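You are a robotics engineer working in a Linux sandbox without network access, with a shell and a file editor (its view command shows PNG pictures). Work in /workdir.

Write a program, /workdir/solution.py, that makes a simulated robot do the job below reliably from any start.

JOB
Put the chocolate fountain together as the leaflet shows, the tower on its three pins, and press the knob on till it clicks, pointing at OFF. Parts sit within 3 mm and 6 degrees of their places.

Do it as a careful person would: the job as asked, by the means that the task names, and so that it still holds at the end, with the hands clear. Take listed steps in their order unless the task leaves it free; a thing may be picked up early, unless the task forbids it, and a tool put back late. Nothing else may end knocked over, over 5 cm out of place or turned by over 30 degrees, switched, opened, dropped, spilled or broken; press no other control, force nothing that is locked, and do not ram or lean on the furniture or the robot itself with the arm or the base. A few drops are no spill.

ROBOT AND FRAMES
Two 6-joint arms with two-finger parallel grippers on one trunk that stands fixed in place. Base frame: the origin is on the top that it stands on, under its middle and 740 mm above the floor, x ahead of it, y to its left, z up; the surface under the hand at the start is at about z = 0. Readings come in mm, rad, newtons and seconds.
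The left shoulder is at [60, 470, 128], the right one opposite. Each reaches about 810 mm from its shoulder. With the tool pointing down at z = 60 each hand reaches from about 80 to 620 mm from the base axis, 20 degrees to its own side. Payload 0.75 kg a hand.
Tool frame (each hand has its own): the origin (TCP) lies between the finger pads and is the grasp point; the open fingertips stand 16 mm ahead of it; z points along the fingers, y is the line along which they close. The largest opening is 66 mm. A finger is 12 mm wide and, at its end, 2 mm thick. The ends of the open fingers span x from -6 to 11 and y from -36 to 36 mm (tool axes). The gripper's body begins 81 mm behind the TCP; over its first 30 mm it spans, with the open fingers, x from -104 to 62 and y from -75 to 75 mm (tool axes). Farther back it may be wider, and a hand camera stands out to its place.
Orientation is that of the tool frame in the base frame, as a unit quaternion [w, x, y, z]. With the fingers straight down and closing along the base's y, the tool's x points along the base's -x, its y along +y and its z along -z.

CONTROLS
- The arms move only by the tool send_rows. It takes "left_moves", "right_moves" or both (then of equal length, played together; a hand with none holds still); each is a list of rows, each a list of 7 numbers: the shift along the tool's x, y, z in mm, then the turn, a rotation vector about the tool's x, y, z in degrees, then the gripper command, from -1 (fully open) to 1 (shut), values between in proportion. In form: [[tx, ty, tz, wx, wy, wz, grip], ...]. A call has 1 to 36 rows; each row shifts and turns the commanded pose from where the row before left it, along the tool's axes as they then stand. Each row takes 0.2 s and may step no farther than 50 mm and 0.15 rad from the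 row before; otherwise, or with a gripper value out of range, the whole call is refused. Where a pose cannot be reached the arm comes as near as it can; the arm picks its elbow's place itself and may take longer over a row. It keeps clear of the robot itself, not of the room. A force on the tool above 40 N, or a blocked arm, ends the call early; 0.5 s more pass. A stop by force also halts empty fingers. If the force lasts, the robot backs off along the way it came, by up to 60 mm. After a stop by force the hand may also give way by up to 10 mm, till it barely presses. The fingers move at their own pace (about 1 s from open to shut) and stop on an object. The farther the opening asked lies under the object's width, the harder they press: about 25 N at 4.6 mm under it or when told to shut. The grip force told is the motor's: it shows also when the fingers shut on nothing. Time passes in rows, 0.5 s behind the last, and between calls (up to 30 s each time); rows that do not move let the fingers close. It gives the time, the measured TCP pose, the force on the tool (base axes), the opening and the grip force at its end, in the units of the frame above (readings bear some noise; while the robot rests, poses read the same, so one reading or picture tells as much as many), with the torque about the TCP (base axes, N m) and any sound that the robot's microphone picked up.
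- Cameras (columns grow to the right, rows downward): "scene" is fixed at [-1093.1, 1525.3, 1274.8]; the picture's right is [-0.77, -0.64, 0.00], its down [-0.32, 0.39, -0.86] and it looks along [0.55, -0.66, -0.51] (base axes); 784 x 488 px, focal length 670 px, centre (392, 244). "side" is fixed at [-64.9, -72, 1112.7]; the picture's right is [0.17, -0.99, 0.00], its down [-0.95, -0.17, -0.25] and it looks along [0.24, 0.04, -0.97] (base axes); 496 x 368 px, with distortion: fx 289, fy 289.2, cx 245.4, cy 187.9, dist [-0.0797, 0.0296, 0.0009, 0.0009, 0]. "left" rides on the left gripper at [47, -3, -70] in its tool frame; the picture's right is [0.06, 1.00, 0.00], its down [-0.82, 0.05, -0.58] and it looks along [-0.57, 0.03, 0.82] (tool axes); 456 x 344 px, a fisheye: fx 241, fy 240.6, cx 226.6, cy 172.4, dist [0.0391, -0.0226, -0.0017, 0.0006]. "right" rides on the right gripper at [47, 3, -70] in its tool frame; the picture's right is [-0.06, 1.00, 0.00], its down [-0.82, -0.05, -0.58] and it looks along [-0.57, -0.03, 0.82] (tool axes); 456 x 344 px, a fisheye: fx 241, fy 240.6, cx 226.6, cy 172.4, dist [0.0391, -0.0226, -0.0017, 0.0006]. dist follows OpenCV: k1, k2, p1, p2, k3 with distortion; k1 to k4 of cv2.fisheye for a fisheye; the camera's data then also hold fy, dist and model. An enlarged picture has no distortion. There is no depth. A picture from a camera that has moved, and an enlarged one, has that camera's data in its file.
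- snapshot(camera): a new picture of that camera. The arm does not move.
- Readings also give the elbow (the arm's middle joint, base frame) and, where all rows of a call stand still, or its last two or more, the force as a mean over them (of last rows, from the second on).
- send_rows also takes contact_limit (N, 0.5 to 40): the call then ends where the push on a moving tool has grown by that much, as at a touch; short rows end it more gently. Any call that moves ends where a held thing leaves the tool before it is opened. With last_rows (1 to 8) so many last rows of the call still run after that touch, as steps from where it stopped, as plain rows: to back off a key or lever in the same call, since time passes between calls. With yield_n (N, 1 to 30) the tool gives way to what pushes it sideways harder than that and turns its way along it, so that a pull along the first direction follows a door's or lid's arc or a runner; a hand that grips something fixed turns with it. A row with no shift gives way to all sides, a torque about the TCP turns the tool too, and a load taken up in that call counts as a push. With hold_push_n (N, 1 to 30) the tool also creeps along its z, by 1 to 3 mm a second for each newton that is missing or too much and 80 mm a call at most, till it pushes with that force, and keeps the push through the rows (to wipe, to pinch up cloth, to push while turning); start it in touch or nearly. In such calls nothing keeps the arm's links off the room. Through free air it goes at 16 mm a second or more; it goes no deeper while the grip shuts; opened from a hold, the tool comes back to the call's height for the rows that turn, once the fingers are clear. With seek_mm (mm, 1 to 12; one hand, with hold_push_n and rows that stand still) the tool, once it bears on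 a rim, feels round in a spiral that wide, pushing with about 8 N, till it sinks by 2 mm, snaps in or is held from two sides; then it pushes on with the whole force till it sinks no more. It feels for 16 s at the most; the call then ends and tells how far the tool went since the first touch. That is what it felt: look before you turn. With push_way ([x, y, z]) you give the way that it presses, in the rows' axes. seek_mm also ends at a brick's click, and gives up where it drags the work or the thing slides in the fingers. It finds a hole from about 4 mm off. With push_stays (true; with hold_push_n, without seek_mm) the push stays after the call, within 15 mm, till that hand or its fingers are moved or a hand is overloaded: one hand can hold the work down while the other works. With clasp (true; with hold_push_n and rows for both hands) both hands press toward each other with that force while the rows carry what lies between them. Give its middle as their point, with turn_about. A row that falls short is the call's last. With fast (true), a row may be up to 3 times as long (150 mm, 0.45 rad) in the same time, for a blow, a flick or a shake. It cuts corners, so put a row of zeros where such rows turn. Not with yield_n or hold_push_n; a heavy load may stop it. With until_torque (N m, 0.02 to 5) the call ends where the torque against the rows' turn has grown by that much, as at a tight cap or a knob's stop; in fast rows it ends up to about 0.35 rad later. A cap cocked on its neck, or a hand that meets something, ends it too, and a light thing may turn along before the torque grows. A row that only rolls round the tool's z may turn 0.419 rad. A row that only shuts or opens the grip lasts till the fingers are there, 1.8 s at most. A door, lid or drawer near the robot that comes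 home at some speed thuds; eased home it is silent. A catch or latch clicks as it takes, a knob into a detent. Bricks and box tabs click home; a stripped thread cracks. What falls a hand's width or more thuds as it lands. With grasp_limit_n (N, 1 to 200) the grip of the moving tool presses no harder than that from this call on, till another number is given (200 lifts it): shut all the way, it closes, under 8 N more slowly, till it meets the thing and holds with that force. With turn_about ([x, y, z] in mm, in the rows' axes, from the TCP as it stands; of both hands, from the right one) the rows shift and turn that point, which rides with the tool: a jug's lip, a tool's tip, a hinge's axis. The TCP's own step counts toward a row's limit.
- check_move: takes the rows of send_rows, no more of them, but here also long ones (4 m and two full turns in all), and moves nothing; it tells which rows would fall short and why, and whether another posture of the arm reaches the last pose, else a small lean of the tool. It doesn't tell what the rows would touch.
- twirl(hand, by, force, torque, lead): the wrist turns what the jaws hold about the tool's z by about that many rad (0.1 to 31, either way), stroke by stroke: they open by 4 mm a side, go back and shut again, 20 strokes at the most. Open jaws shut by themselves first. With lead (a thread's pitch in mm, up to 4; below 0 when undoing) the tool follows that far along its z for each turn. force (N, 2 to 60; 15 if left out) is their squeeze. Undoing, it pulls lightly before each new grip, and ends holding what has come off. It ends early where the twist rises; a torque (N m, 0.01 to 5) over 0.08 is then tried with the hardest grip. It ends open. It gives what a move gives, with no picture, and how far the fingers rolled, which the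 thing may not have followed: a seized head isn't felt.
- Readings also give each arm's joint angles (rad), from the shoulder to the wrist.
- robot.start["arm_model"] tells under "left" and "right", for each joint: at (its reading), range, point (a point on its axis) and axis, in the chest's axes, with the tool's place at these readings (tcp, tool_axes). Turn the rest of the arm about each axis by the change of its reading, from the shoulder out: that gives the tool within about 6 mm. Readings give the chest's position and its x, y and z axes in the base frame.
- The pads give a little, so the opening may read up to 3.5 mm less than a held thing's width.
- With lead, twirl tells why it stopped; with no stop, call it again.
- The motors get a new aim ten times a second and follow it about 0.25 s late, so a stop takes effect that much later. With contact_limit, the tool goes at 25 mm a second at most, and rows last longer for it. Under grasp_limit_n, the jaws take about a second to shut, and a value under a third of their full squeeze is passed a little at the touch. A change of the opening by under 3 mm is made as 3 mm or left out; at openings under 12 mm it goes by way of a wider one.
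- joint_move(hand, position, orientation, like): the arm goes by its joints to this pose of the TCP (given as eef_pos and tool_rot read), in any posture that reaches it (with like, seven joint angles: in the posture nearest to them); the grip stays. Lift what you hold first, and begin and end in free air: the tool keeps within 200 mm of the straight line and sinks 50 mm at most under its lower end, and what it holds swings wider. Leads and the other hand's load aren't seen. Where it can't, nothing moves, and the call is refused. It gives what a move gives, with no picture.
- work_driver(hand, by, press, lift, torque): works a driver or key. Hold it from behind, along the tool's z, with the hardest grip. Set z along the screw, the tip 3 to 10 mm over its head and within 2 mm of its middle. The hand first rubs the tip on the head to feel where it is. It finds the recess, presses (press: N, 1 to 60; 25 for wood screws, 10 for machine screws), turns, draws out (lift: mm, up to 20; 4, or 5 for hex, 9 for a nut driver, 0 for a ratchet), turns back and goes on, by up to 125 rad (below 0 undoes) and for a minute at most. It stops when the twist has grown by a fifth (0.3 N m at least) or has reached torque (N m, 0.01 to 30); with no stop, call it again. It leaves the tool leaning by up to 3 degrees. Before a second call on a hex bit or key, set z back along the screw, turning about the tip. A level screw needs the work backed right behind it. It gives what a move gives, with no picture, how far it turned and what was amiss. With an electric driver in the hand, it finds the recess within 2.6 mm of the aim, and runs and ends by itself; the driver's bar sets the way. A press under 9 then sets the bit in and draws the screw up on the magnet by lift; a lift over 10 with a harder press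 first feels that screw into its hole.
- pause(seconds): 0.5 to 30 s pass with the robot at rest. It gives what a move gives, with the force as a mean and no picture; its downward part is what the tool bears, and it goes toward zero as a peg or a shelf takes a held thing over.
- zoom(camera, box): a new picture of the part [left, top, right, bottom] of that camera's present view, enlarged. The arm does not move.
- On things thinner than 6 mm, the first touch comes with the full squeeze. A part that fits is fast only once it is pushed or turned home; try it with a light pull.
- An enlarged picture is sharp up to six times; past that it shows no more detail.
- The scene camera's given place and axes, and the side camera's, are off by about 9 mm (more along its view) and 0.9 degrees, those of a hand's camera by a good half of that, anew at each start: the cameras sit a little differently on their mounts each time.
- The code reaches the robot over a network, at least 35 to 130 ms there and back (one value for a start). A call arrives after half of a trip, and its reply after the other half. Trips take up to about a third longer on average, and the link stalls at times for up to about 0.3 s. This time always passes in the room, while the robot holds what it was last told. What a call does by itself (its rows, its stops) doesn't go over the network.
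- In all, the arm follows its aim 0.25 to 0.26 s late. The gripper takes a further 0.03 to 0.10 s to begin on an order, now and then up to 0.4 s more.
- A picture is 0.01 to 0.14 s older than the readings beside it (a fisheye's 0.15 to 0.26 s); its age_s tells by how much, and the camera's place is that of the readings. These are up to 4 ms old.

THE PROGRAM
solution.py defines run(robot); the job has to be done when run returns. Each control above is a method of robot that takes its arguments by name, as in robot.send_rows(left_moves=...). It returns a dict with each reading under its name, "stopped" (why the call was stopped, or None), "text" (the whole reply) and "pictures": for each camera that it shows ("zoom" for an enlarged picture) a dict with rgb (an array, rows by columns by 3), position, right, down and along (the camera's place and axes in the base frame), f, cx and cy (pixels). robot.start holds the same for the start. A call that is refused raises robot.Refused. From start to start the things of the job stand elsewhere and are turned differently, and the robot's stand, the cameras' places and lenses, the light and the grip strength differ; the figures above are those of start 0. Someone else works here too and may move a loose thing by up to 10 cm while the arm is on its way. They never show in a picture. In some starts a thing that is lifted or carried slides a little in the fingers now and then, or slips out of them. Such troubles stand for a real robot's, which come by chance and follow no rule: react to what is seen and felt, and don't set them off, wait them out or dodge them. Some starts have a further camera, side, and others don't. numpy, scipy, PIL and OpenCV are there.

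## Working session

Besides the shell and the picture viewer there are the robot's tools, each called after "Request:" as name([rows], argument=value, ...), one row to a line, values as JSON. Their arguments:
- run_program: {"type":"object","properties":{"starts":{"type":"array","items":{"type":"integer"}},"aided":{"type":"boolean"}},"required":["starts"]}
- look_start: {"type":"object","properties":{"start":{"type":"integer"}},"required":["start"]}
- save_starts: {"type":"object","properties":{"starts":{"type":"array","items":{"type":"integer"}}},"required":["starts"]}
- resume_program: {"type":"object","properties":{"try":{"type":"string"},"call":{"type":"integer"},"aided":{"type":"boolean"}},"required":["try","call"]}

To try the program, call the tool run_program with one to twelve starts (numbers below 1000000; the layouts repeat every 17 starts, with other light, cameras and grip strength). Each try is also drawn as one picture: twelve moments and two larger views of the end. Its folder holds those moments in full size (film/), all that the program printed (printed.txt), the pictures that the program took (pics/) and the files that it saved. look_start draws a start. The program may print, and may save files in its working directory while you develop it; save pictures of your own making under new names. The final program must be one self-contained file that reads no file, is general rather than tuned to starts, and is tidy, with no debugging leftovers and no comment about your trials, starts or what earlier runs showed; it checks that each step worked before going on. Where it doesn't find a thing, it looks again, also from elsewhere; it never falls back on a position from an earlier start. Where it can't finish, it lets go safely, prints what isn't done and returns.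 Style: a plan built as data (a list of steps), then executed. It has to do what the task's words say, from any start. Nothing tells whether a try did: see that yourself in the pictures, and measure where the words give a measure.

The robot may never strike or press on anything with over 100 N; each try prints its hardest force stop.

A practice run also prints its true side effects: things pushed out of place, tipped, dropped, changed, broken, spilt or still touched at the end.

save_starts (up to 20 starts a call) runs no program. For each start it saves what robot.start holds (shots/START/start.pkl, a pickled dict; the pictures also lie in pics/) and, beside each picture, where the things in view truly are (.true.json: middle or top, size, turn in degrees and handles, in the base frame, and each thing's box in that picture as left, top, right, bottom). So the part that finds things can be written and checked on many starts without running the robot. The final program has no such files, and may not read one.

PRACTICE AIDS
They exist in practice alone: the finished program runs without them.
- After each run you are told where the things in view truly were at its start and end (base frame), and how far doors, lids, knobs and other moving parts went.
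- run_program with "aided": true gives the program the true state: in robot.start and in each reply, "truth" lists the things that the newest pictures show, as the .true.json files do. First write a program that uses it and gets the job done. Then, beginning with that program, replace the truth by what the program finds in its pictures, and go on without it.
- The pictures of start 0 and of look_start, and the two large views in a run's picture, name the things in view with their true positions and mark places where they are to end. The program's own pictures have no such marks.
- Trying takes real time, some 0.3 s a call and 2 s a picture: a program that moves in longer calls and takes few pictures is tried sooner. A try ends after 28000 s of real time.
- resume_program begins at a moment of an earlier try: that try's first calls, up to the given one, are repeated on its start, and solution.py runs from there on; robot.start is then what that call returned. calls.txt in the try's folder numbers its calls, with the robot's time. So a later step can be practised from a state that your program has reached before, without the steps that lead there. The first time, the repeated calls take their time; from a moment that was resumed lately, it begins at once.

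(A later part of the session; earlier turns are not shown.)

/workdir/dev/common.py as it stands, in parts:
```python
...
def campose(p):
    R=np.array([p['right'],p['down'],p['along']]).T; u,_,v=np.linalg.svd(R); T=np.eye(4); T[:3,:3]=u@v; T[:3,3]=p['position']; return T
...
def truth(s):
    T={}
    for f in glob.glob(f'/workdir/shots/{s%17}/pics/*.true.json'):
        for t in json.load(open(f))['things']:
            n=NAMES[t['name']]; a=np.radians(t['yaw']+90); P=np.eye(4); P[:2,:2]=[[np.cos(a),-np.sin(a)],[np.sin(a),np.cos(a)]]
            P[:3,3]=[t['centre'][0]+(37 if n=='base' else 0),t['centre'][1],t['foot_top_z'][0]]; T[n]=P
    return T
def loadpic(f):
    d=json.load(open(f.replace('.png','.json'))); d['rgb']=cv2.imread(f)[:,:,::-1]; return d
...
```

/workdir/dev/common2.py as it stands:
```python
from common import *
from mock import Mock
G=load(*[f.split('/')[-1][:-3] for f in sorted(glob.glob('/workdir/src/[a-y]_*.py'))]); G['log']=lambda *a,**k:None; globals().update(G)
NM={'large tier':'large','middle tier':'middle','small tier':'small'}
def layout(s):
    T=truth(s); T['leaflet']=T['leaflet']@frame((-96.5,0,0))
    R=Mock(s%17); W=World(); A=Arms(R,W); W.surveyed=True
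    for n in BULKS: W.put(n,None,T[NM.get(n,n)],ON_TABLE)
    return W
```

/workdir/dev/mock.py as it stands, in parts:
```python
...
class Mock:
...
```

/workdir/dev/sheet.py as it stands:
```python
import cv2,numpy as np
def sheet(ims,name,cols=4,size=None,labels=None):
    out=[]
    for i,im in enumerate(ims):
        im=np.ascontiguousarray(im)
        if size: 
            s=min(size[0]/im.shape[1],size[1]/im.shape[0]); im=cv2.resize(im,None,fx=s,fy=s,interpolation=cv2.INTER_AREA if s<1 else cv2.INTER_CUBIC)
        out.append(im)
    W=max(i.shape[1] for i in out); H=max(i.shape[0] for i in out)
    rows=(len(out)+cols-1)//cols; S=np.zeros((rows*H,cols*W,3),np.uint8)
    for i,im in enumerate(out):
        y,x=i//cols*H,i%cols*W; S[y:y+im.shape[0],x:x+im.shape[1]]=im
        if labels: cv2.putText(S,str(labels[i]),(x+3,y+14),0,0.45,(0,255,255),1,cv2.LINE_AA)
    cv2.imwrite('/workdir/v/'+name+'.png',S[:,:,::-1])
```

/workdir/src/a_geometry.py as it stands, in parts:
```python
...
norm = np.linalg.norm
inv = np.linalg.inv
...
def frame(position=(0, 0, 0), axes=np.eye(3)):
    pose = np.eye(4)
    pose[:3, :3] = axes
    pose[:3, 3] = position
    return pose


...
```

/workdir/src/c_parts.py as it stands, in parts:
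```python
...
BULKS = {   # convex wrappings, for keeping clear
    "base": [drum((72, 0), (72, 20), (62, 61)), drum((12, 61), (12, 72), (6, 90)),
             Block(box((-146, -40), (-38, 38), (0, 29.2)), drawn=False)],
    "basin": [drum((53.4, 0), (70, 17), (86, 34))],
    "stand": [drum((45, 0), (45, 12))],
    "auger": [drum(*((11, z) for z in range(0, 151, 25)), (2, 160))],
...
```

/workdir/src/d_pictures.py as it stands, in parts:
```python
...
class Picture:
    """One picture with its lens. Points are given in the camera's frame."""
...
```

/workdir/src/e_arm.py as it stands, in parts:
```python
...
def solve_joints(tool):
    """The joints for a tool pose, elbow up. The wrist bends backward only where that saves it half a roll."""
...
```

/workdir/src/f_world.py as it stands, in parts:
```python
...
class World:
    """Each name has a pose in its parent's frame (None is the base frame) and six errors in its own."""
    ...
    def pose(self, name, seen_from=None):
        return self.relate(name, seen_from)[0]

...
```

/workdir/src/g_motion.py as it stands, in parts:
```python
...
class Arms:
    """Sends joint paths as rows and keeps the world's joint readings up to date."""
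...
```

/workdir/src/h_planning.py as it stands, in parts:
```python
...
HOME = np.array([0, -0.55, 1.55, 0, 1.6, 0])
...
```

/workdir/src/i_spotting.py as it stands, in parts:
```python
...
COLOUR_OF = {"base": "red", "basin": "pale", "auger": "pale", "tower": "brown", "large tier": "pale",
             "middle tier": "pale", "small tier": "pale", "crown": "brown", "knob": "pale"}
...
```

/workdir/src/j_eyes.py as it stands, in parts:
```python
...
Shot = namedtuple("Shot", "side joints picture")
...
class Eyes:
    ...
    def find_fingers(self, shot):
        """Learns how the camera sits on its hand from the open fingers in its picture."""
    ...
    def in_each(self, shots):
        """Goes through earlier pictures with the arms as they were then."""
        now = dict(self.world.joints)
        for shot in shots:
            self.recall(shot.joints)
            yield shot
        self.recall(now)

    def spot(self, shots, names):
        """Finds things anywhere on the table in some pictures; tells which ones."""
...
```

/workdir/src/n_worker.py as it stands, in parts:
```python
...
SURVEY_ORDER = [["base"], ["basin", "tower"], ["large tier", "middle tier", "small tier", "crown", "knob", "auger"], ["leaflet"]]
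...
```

View /workdir/v/a.png

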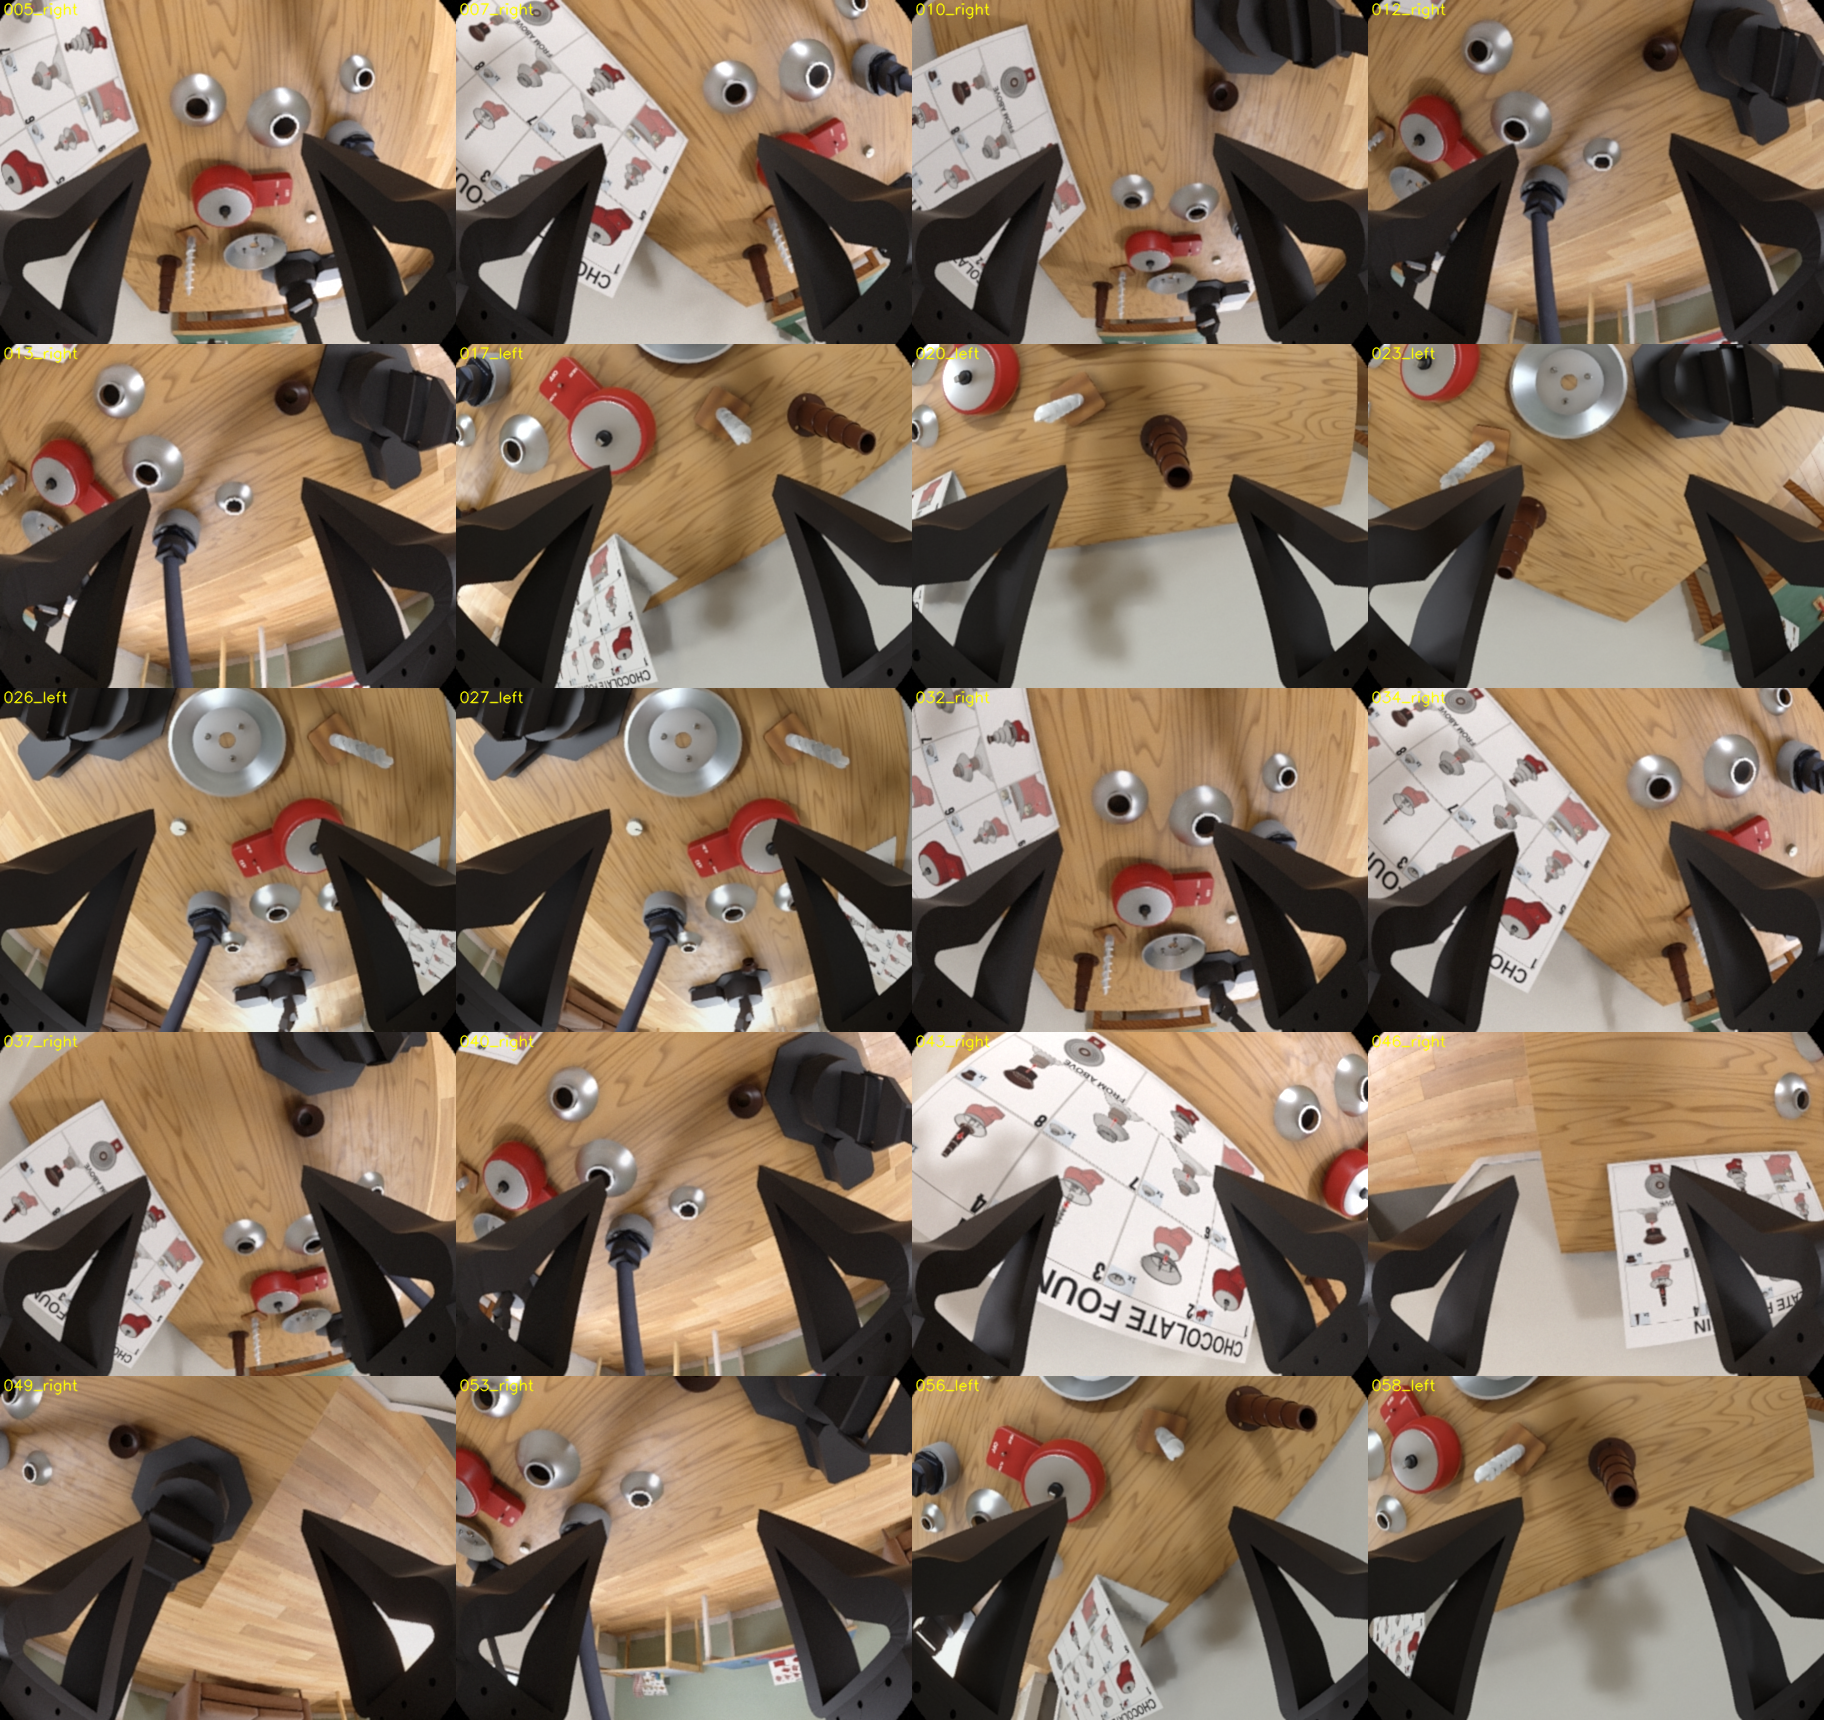

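View /workdir/v/b.png

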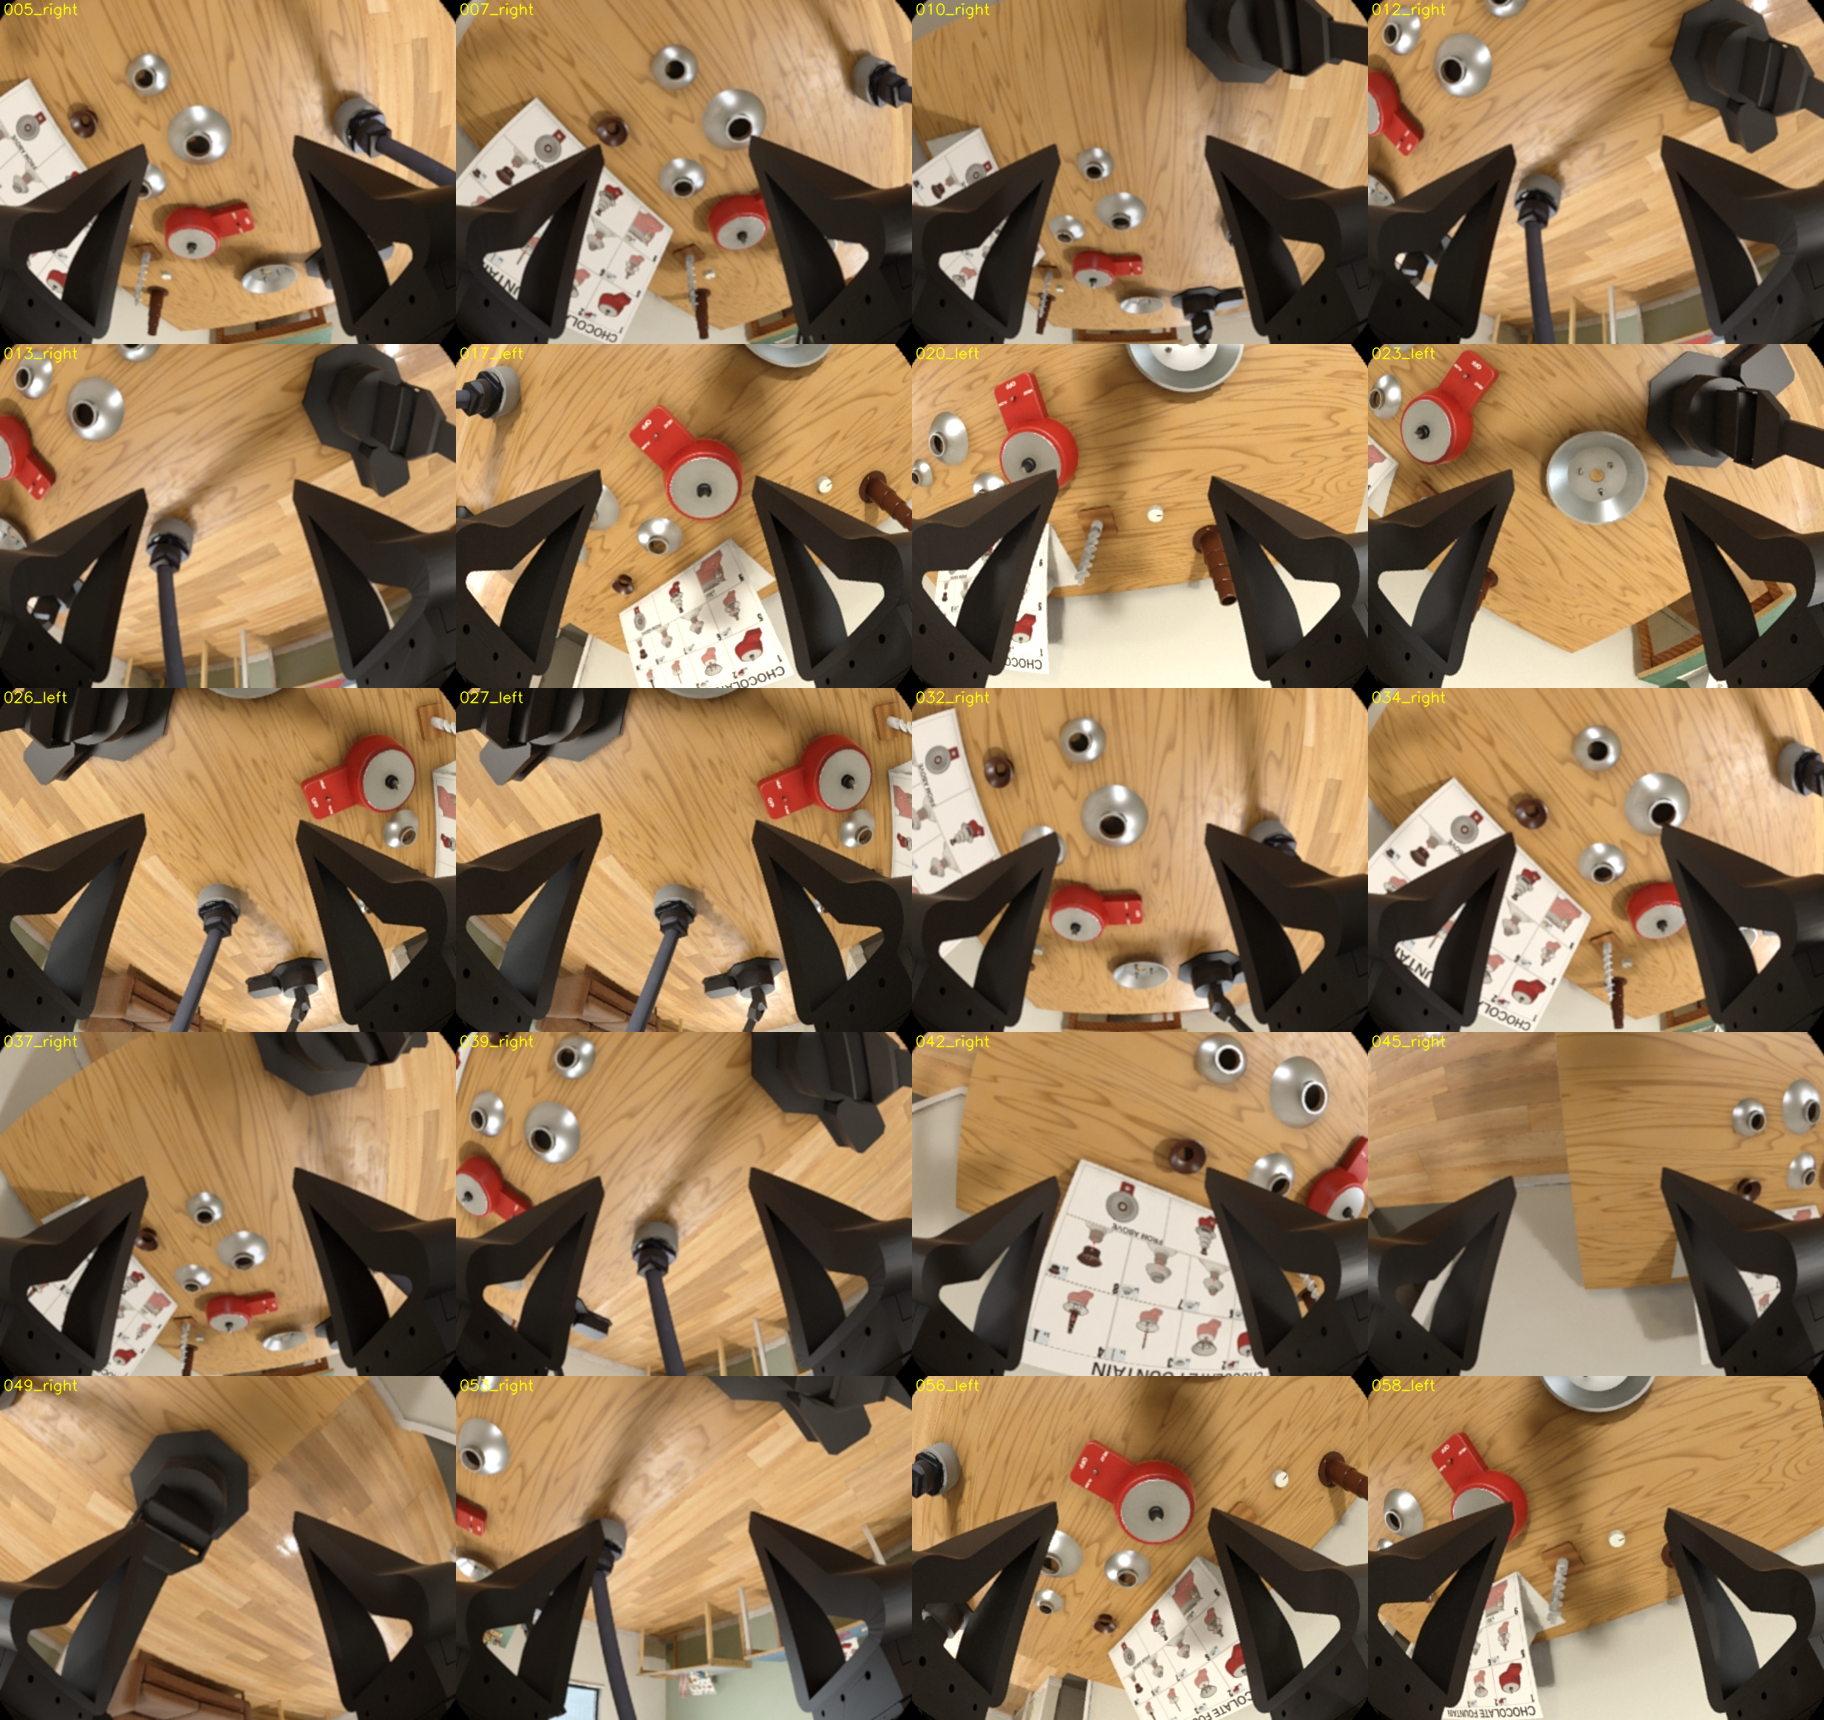

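```bash
cd /workdir; cat runs/029_start309/pics/005_right.json; echo; head -30 runs/029_start309/calls.txt | cut -c1-150; ls runs | tr '\n' ' '; cat dev/common.py dev/mock.py; du -sh runs; df -h /workdir | tail -1
```

```text
{"position": [252.7, -234.4, 400.6], "right": [-0.9983, 0.0577, 0.0051], "down": [0.051, 0.8328, 0.5513], "along": [0.0275, 0.5506, -0.8343], "f": 241.0, "cx": 226.6, "cy": 172.4, "fy": 240.6, "dist": [0.0391, -0.0226, -0.0017, 0.0006], "model": "fisheye", "age_s": 0.167}
1 0.8 s joint_move
2 1.6 s joint_move
3 7.2 s send_rows
4 7.3 s snapshot
5 10.6 s send_rows
6 10.6 s snapshot
7 16.7 s send_rows
8 16.7 s snapshot
9 21.4 s send_rows
10 21.5 s snapshot
11 21.6 s snapshot
12 28.9 s send_rows
13 32.7 s send_rows
14 32.8 s snapshot
15 36.2 s send_rows
16 36.3 s snapshot
17 41.8 s send_rows
18 41.9 s snapshot
19 49.1 s send_rows
20 49.2 s snapshot
21 49.3 s snapshot
22 55.6 s send_rows
23 70.5 s send_rows
24 70.6 s snapshot
25 73.9 s send_rows
26 74.0 s snapshot
27 80.1 s send_rows
28 80.2 s snapshot
29 85.1 s send_rows
30 85.2 s snapshot
002_start2 003_start3 004_start2 005_start2 006_start2 007_start19 007_start2 007_start45 008_start2 009_start3 010_start21 010_start8 011_start8 012_start8 013_start102 013_start103 013_start105 013_start106 013_start110 013_start112 013_start116 013_start117 014_start13 015_start13 016_start13 017_start13 018_start13 019_start13 020_start13 021_start13 022_start204 022_start206 022_start212 023_start206 024_start205 024_start208 024_start209 024_start210 024_start211 024_start213 024_start214 024_start215 025_start222 025_start224 026_start224 027_start224 028_start233 028_start234 028_start235 028_start236 028_start237 028_start241 029_start300 029_start301 029_start302 029_start303 029_start304 029_start305 029_start306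 029_start307 029_start308 029_start309 029_start310 029_start311 import sys,glob,pickle,json,time
sys.path.insert(0,'/workdir/dev')
from sheet import sheet
def load(*names):
    g={}
    for n in names: exec(compile(open(f'/workdir/src/{n}.py').read(),n,'exec'),g)
    return g
import numpy as np
np.set_printoptions(precision=2,suppress=True,linewidth=200)
def data(n): return pickle.load(open(glob.glob(f'/workdir/runs/{n:03d}_*/data.pkl')[0],'rb'))
import cv2
def draw(G,pic,items,scale=1,others=()):
    im=cv2.resize(pic.rgb,None,fx=scale,fy=scale,interpolation=cv2.INTER_CUBIC)
    cols=[(0,255,0),(0,255,255),(255,0,255),(255,255,0),(60,120,255)]
    for k,(shape,pose) in enumerate(items):
        o=G['Outline'](pic,shape,pose,[x for j,x in enumerate(items) if j!=k]+list(others),6/scale)
        for u,v in (o.pixels(pose)+0.5)*scale-0.5: cv2.circle(im,(int(round(u*8)),int(round(v*8))),5,cols[k%5],-1,cv2.LINE_AA,3)
    return im
def campose(p):
    R=np.array([p['right'],p['down'],p['along']]).T; u,_,v=np.linalg.svd(R); T=np.eye(4); T[:3,:3]=u@v; T[:3,3]=p['position']; return T
NAMES={'fountain basin':'basin','fountain auger':'auger','fountain tower':'tower','large fountain tier':'large','middle fountain tier':'middle','small fountain tier':'small','fountain crown':'crown','fountain knob':'knob','fountain base':'base','auger stand':'stand','leaflet':'leaflet'}
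def truth(s):
    T={}
    for f in glob.glob(f'/workdir/shots/{s%17}/pics/*.true.json'):
        for t in json.load(open(f))['things']:
            n=NAMES[t['name']]; a=np.radians(t['yaw']+90); P=np.eye(4); P[:2,:2]=[[np.cos(a),-np.sin(a)],[np.sin(a),np.cos(a)]]
            P[:3,3]=[t['centre'][0]+(37 if n=='base' else 0),t['centre'][1],t['foot_top_z'][0]]; T[n]=P
    return T
def loadpic(f):
    d=json.load(open(f.replace('.png','.json'))); d['rgb']=cv2.imread(f)[:,:,::-1]; return d
def records(f):
    out=[]
    with open(f,'rb') as h:
        while True:
            try: out.append(pickle.load(h))
            except EOFError: return out
"""kinematic stand-in for the robot, no pictures"""
from common import *
import kin
from scipy.spatial.transform import Rotation as Rot
class Refused(Exception): pass
class Mock:
    Refused=Refused
    def __init__(s,start):
        s.start=pickle.load(open(f'/workdir/shots/{start}/start.pkl','rb')); s.T={h:kin.pose(s.start,h) for h in kin.SH}; s.rows=0
    def reply(s):
        r=dict(s.start)
        for h,T in s.T.items():
            x,y,z,w=Rot.from_matrix(T[:3,:3]).as_quat(); r[h+'_eef_pos']=T[:3,3].tolist(); r[h+'_tool_rot']=[w,x,y,z]
        r['stopped']=None; return r
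    def send_rows(s,left_moves=(),right_moves=(),**k):
        for h,rows in (('left',left_moves),('right',right_moves)):
            for r in rows:
                assert np.linalg.norm(r[:3])<=50 and np.linalg.norm(np.radians(r[3:6]))<=0.15
                s.T[h]=s.T[h]@kin.frame(r[:3],kin.rot(np.radians(r[3:6]))); s.rows+=1
        return s.reply()
    def joint_move(s,**k): return s.reply()
    def snapshot(s,camera): return s.reply()
2.7G	runs
/dev/vda        252G  4.2G   77G   6% /
```

```bash
cd /workdir; cat src/c_parts.py; sed -n 1,75p src/d_pictures.py; grep -n "ROBOT_BULKS\|ARM_FOOT" -A3 src/e_arm.py
```

```text
# ----------------------------------------------------------------------------------------------
# The fountain's parts and the hand. A part's origin lies on its axis, at its foot.
# ----------------------------------------------------------------------------------------------

THIRDS = rad([0, 120, 240])
PIN_CIRCLE = 30.8
SHAFT = np.array([-112.1, 0.0, 0.0])


def tier(skirt, collar, height):
    neck = height - 11.5
    return [Turned([(skirt - 4, 0, -1), (skirt, 0.65, 1), (0.67 * skirt + 0.33 * collar, 0.655 * neck, 0), (collar, neck, 1),
                    (collar, height, 1), (collar - 3.73, height, 1), (collar - 3.73, neck - 2, 1)])]


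def slab(x, y, radius, bottom, top):
    return Block(np.vstack([rounded(x, y, radius, z) for z in (bottom, top - 0.5)]))


SHAPES = {
    "base": [
        Turned([(0, 6, 0), (70.4, 6, 0), (70.9, 9, 0), (72.1, 18, 0), (68.1, 33, 0), (64.3, 48, 0), (62.7, 54.6, 0),
                (60.7, 57.8, 0), (54.3, 57.8, -1), (54.3, 60.7, 1), (11.85, 60.7, 1), (11.85, 69.75, 1), (9.9, 72, 0),
                (0, 72, 0)]),
        Block(np.vstack([box((-4.47, 4.47), (-4.47, 4.47), (72, 88.7)), box((-3.6, 3.6), (-3.6, 3.6), (90,))])),
        slab((-145.9, -40), (-37.85, 37.85), 11.8, 5.25, 28.2),
        Turned([(0, 29.2, 0), (2.88, 29.2, 0), (2.88, 40.7, 1), (1.95, 41.7, 0), (0, 41.7, 0)], SHAFT)],
    "basin": [
        Turned([(13, 0, 0), (54.2, 0, 1), (86, 33.7, 1), (80.8, 34, 1), (53.3, 4, 1), (13, 4, 1)]),
        *(Turned([(0, 4, 0), (5.1, 4, 1), (5.1, 12.2, 1), (2.65, 12.2, 0), (2.65, 23.1, 0), (0.5, 25.8, 0), (0, 25.8, 0)],
                 polar(PIN_CIRCLE, a)) for a in THIRDS)],
    "auger": [
        Turned([(0, 0, 0), (10.9, 0, 1), (10.9, 21.3, 1), (4.47, 21.3, 0), (4.47, 155.5, 0), (1.25, 160, 0), (0, 160, 0)]),
        Flight(11, 20.57, 6, 147.3, rad(-90))],
    "tower": [
        Turned([(12.4, 0, 1), (40, 0, 1), (40, 4, 1), (24.25, 4, 0), (24.25, 62.3, 1), (21.3, 62.3, 0), (21.3, 100.2, 1),
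                (18.3, 100.2, 0), (18.3, 134.3, 1), (15.35, 134.3, 0), (15.35, 166, 1), (12.4, 166, 1)]),
        *(Line(circle(3.6, polar(PIN_CIRCLE, a, 4))) for a in THIRDS)],
    "large tier": tier(62, 25.5, 38),
    "middle tier": tier(50, 22.5, 34),
    "small tier": tier(39, 19.5, 30),
    "crown": [
        Turned([(16, 0, 0), (19.5, 0, 1), (19.5, 14, 0), (29, 28, 1), (27.1, 28, 1), (11.9, 15.2, 1), (11.9, 12, -1),
                (16, 12, -1)])],
    "knob": [
        Turned([(0, 0, 0), (14.6, 0, 1), (14.95, 13, 0), (14.25, 17, 1), (0, 17, 0)]),
        Line([(-13.8, 1.25, 17.6), (-2, 1.25, 17.6), (-2, -1.25, 17.6), (-13.8, -1.25, 17.6), (-13.8, 1.25, 17.6)])],
}
RIDGES = {"knob": [Line([polar(15.05, a, 1), polar(15.05, a, 13)], polar(1, a)) for a in around(24)]}

STAND_HEIGHT = 12.0
STAND = slab((-35, 35), (-35, 35), 8.2, -STAND_HEIGHT, 0.4)     # in the frame of the auger on it
BOARD = np.array([(x, y, z) for x, z in ((0, 0), (134, 265)) for y in (-210, 210)], float)
SHAPES["leaflet"] = [Block(np.vstack([BOARD, BOARD + (1, 0, 0)]))]


def drum(*rings):
    return Block([polar(radius * 1.02, a, z) for radius, z in rings for a in around(16)], drawn=False)


BULKS = {   # convex wrappings, for keeping clear
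    "base": [drum((72, 0), (72, 20), (62, 61)), drum((12, 61), (12, 72), (6, 90)),
             Block(box((-146, -40), (-38, 38), (0, 29.2)), drawn=False)],
    "basin": [drum((53.4, 0), (70, 17), (86, 34))],
    "stand": [drum((45, 0), (45, 12))],
    "auger": [drum(*((11, z) for z in range(0, 151, 25)), (2, 160))],
    "tower": [drum((40, 0), (40, 4)), drum((24.5, 4), (24.5, 33), (24.5, 62), (21.5, 100), (18.5, 134), (15.4, 166))],
    "large tier": [drum((62, 0), (50, 17.5), (25.5, 27)), drum((25.5, 27), (25.5, 38))],
    "middle tier": [drum((50, 0), (41, 15), (22.5, 23)), drum((22.5, 23), (22.5, 34))],
    "small tier": [drum((39, 0), (32.5, 12), (19.5, 19)), drum((19.5, 19), (19.5, 30))],
    "crown": [drum((19.5, 0), (29, 28))],
    "knob": [drum((14.5, 0), (14.5, 17))],
    "leaflet": [Block(np.vstack([BOARD, box((193,), (-210, 210), (0, 265))]), drawn=False)],
}
ROBOT_BULKS = [(frame(), drum((60, 0), (60, 110), (35, 250))), (frame((-50, 0, 250)), drum((45, 0), (45, 900)))]
ARM_FOOT = [drum((110, -128), (110, -105)), drum((70, -105), (70, 0))]

TIP = np.array([4.8, 0.0, 16.0])    # between the fingers' ends, in the tool's frame


HAND_SHAPE = [Block(box((-25, 25), (-78, 78), (-125, -76)), drawn=False), Block(box((-40, 66), (-25, 25), (-240, -66)), drawn=False)]


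def finger_shape(gap):
    """The fingers in the tool's frame: their wedges are drawn, their roots only hide things."""
    solids = []
    for side in (1, -1):
        def at(*offsets):
            return [side * (gap / 2 + offset) for offset in offsets]
        solids += [
            Block(np.vstack([box((-0.2, 9.8), at(-0.2, 0.8), (16,)), box((-15.6, 17.6), at(4, 20.1), (-26,))])),
            Block(np.vstack([box((-16, 18.3), at(3, 20.5), (-24,)), box((-29, 22), at(4, 24), (-45, -75))]), drawn=False),
            Block(np.vstack([box((18,), at(4, 22), (-32, -75)), box((31,), at(5, 25), (-44, -59))]), drawn=False)]
    return solids
# ----------------------------------------------------------------------------------------------
# Pictures, and fitting a shape's edges to them
# ----------------------------------------------------------------------------------------------


class Picture:
    """One picture with its lens. Points are given in the camera's frame."""

    def __init__(self, data):
        self.rgb = np.ascontiguousarray(data["rgb"])
        self.size = np.array(self.rgb.shape[1::-1])
        self.f = np.array([data["f"], data.get("fy", data["f"])])
        self.centre = np.array([data["cx"], data["cy"]]) - PIXEL_CENTRE
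        self.bend = data["dist"] if data.get("model") == "fisheye" else None
        self.levels = {}

    def project(self, points):
        points = np.atleast_2d(points)
        if self.bend is None:
            return points[:, :2] / np.maximum(points[:, 2:], 1e-3) * self.f + self.centre
        r = norm(points[:, :2], axis=1) + 1e-9
        angle = np.arctan2(r, points[:, 2]).clip(0, 1.5)
        bent = angle * np.polyval([*self.bend[::-1], 1], angle ** 2)
        return points[:, :2] * (bent / r)[:, None] * self.f + self.centre

    def rays(self, pixels):
        xy = (np.atleast_2d(pixels) - self.centre) / self.f
        if self.bend is None:
            return unit(np.column_stack([xy, np.ones(len(xy))]))
        bent = norm(xy, axis=1) + 1e-9
        angle = bent
        for _ in range(5):
            angle = bent / np.polyval([*self.bend[::-1], 1], angle ** 2)
        return np.column_stack([xy * (np.sin(angle) / bent)[:, None], np.cos(angle)])

    def holds(self, pixels, margin=3):
        inside = ((pixels >= margin) & (pixels <= self.size - 1 - margin)).all(1)
        return inside if self.bend is None else inside & (norm((pixels - self.centre) / self.f, axis=1) < 1.05)

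    def slopes(self, level):
        """The colour slopes at 1 / 2**level of the size, with their direction as a doubled angle."""
        if level not in self.levels:
            image = np.sqrt(self.rgb.astype(np.float32) + 4)
            for _ in range(level):
                image = cv2.pyrDown(image)
            image = cv2.GaussianBlur(image, (0, 0), 0.9 if level == 0 else 0.5)
            gx, gy = (cv2.Sobel(image, cv2.CV_32F, *order, scale=0.125) for order in ((1, 0), (0, 1)))
            self.levels[level] = np.dstack([(gx * gx - gy * gy).sum(2), (2 * gx * gy).sum(2)])
        return self.levels[level]

    def edge_profiles(self, level, pixels, normals, reach):
        """How much of an edge there is at each step along the normals."""
        steps = np.arange(-reach, reach + 1)[None, :, None]
        line = pixels[:, None] / 2 ** level + steps * normals[:, None]
        tangents = normals[:, None, ::-1] * [-1, 1]
        slopes = sum(cv2.remap(self.slopes(level), (line + k * tangents).astype(np.float32), None, cv2.INTER_LINEAR)
                     for k in (-1.5, 0, 1.5)) / 3
        doubled = np.column_stack([normals[:, 0] ** 2 - normals[:, 1] ** 2, 2 * normals[:, 0] * normals[:, 1]])
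        return np.sqrt(np.maximum((slopes * doubled[:, None]).sum(2), 0))


PIXEL_CENTRE = 0.5
EDGE_HALF = 0.12    # the slope at which an edge counts by half


def clearness(slope):
    return slope ** 2 / (slope ** 2 + EDGE_HALF ** 2)


def hidden(shape, pose, points):
    """Which points of the camera's frame a shape at this pose hides from the camera."""
    back = inv(pose)
    local = apply(back, points)
    return np.any([solid.hides(back[:3, 3], local) for solid in shape], axis=0)
```

```bash
cd /workdir; cat > dev/bench.py <<'E'
from common2 import *
import os
def surveys(pattern='0[1-9]*'):
    for d in sorted(glob.glob(f'/workdir/runs/{pattern}_start*')):
        if int(os.path.basename(d)[:3])<14 or os.path.basename(d)[:3] in ('023','026','027'): continue
        fs=[f for f in sorted(glob.glob(d+'/pics/*.png')) if f.endswith(('left.png','right.png')) and '/000_' not in f][:10]
        if [f[-9:-4] for f in fs]==['right']*5+['_left']*5: yield d,fs
def setup(d,fs):
    s=int(d.split('start')[1]); T=truth(s); T['leaflet']=T['leaflet']@frame((-96.5,0,0))
    T={n:T[NM.get(n,n)] for n in BULKS}
    R=Mock(s%17); W=World(); A=Arms(R,W); E=Eyes(R,W,A); shots=[]
    joints=dict(W.joints)
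    for f in fs:
        side='left' if 'left' in f else 'right'; p=loadpic(f)
        if side=='left': joints['right']=HOME
        joints[side]=solve_joints(inv(A.shoulder[side])@campose(p)@inv(W.local[side+' camera']))
        shots.append(Shot(side,dict(joints),Picture(p)))
    for sh in E.in_each([shots[4],shots[9]]): E.find_fingers(sh)
    return W,E,shots[:4]+shots[5:9],T
if __name__=='__main__':
    seen=set()
    for d,fs in surveys():
        s=int(d.split('start')[1])
        if s in seen: continue
        seen.add(s); t=time.time(); W,E,shots,T=setup(d,fs)
        for names in SURVEY_ORDER: E.spot(shots,names)
        print(d[-12:],s%17,round(time.time()-t,1),' '.join(f"{n[:4]}:{norm((W.pose(n)-T[n])[:2,3]):.0f}" if n in W.slot else n+':MISSING' for n in [*COLOUR_OF,'leaflet']),flush=True)
E
cd dev; timeout 570 python bench.py
```

```text
022_start204 0 7.4 base:2 basi:2 auge:5 towe:1 larg:4 midd:3 smal:3 crow:4 knob:2 leaf:7
022_start206 2 7.6 base:2 basi:3 auge:9 towe:3 larg:1 midd:2 smal:2 crow:1 knob:3 leaf:4
022_start212 8 9.2 base:3 basi:1 auge:2 towe:4 larg:4 midd:5 smal:8 crow:6 knob:4 leaf:8
024_start205 1 8.0 base:5 basi:5 auge:16 towe:4 larg:4 midd:4 smal:6 crow:3 knob:7 leaf:2
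024_start208 4 7.9 base:3 basi:2 auger:MISSING towe:7 larg:1 midd:4 smal:1 crow:5 knob:5 leaf:7
024_start209 5 8.1 base:5 basi:4 auge:12 towe:6 larg:3 midd:3 smal:1 crow:2 knob:5 leaf:7
024_start210 6 8.5 base:4 basi:4 auge:8 towe:7 larg:5 midd:7 smal:4 crow:8 knob:3 leaf:10
024_start211 7 8.7 base:10 basi:8 auge:15 towe:10 larg:11 midd:14 smal:12 crow:15 knob:8 leaf:15
024_start213 9 7.9 base:2 basi:3 auge:3 towe:4 larg:2 midd:2 smal:4 crow:1 knob:3 leaf:2
024_start214 10 8.0 base:2 basi:3 auge:2 towe:3 larg:1 midd:4 smal:1 crow:1 knob:1 leaf:6
024_start215 11 7.4 base:MISSING basi:2 auge:6 towe:2 larg:3 midd:4 smal:1 crow:5 knob:2 leaf:7
025_start222 1 7.0 base:4 basi:5 auge:5 towe:5 larg:3 midd:3 smal:5 crow:3 knob:6 leaf:2
025_start224 3 6.2 base:4 basi:4 auge:4 towe:6 larg:3 midd:4 smal:2 crow:1 knob:4 leaf:4
028_start233 12 7.1 base:5 basi:3 auge:6 towe:7 larg:5 midd:7 smal:5 crow:7 knob:3 leaf:12
028_start234 13 6.8 base:4 basi:3 auge:5 towe:5 larg:3 midd:5 smal:5 crow:4 knob:2 leaf:7
028_start235 14 8.4 base:3 basi:3 auge:6 towe:2 larg:2 midd:2 smal:4 crow:2 knob:3 leaf:4
028_start236 15 7.0 base:5 basi:6 auge:5 towe:5 larg:4 midd:5 smal:2 crow:6 knob:4 leaf:2
028_start237 16 7.6 base:1 basi:2 auge:7 towe:1 larg:2 midd:3 smal:3 crow:3 knob:1 leaf:4
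028_start241 3 6.3 base:2 basi:2 auge:9 towe:4 larg:1 midd:3 smal:1 crow:1 knob:3 leaf:4
029_start300 11 7.7 base:4 basi:4 auge:6 towe:5 larg:4 midd:7 smal:4 crow:7 knob:4 leaf:15
029_start301 12 7.3 base:MISSING basi:1 auge:5 towe:6 larg:5 midd:7 smal:3 crow:8 knob:4 leaf:12
029_start302 13 7.4 base:4 basi:3 auge:7 towe:5 larg:5 midd:5 smal:7 crow:7 knob:2 leaf:7
029_start303 14 7.3 base:2 basi:2 auge:4 towe:2 larg:4 midd:1 smal:5 crow:2 knob:3 leaf:5
029_start304 15 7.3 base:5 basi:6 auge:4 towe:5 larg:4 midd:4 smal:3 crow:4 knob:3 leaf:2
029_start305 16 9.1 base:3 basi:1 auge:10 towe:5 larg:2 midd:5 smal:2 crow:4 knob:2 leaf:4
029_start306 0 9.8 base:3 basi:3 auge:4 towe:2 larg:4 midd:3 smal:3 crow:5 knob:2 leaf:7
029_start307 1 10.1 base:4 basi:5 auge:9 towe:4 larg:4 midd:4 smal:5 crow:3 knob:5 leaf:2
029_start308 2 9.2 base:0 basi:1 auge:5 towe:2 larg:2 midd:2 smal:3 crow:4 knob:1 leaf:8
029_start309 3 7.5 base:3 basi:3 auge:7 towe:5 larg:2 midd:4 small tier:MISSING crown:MISSING knob:3 leaf:4
029_start310 4 8.5 base:3 basi:2 auger:MISSING towe:8 larg:3 midd:5 smal:4 crow:5 knob:6 leaf:7
029_start311 5 8.2 base:MISSING basi:3 auge:4 towe:4 larg:3 midd:2 smal:4 crow:2 knob:3 leaf:4
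```

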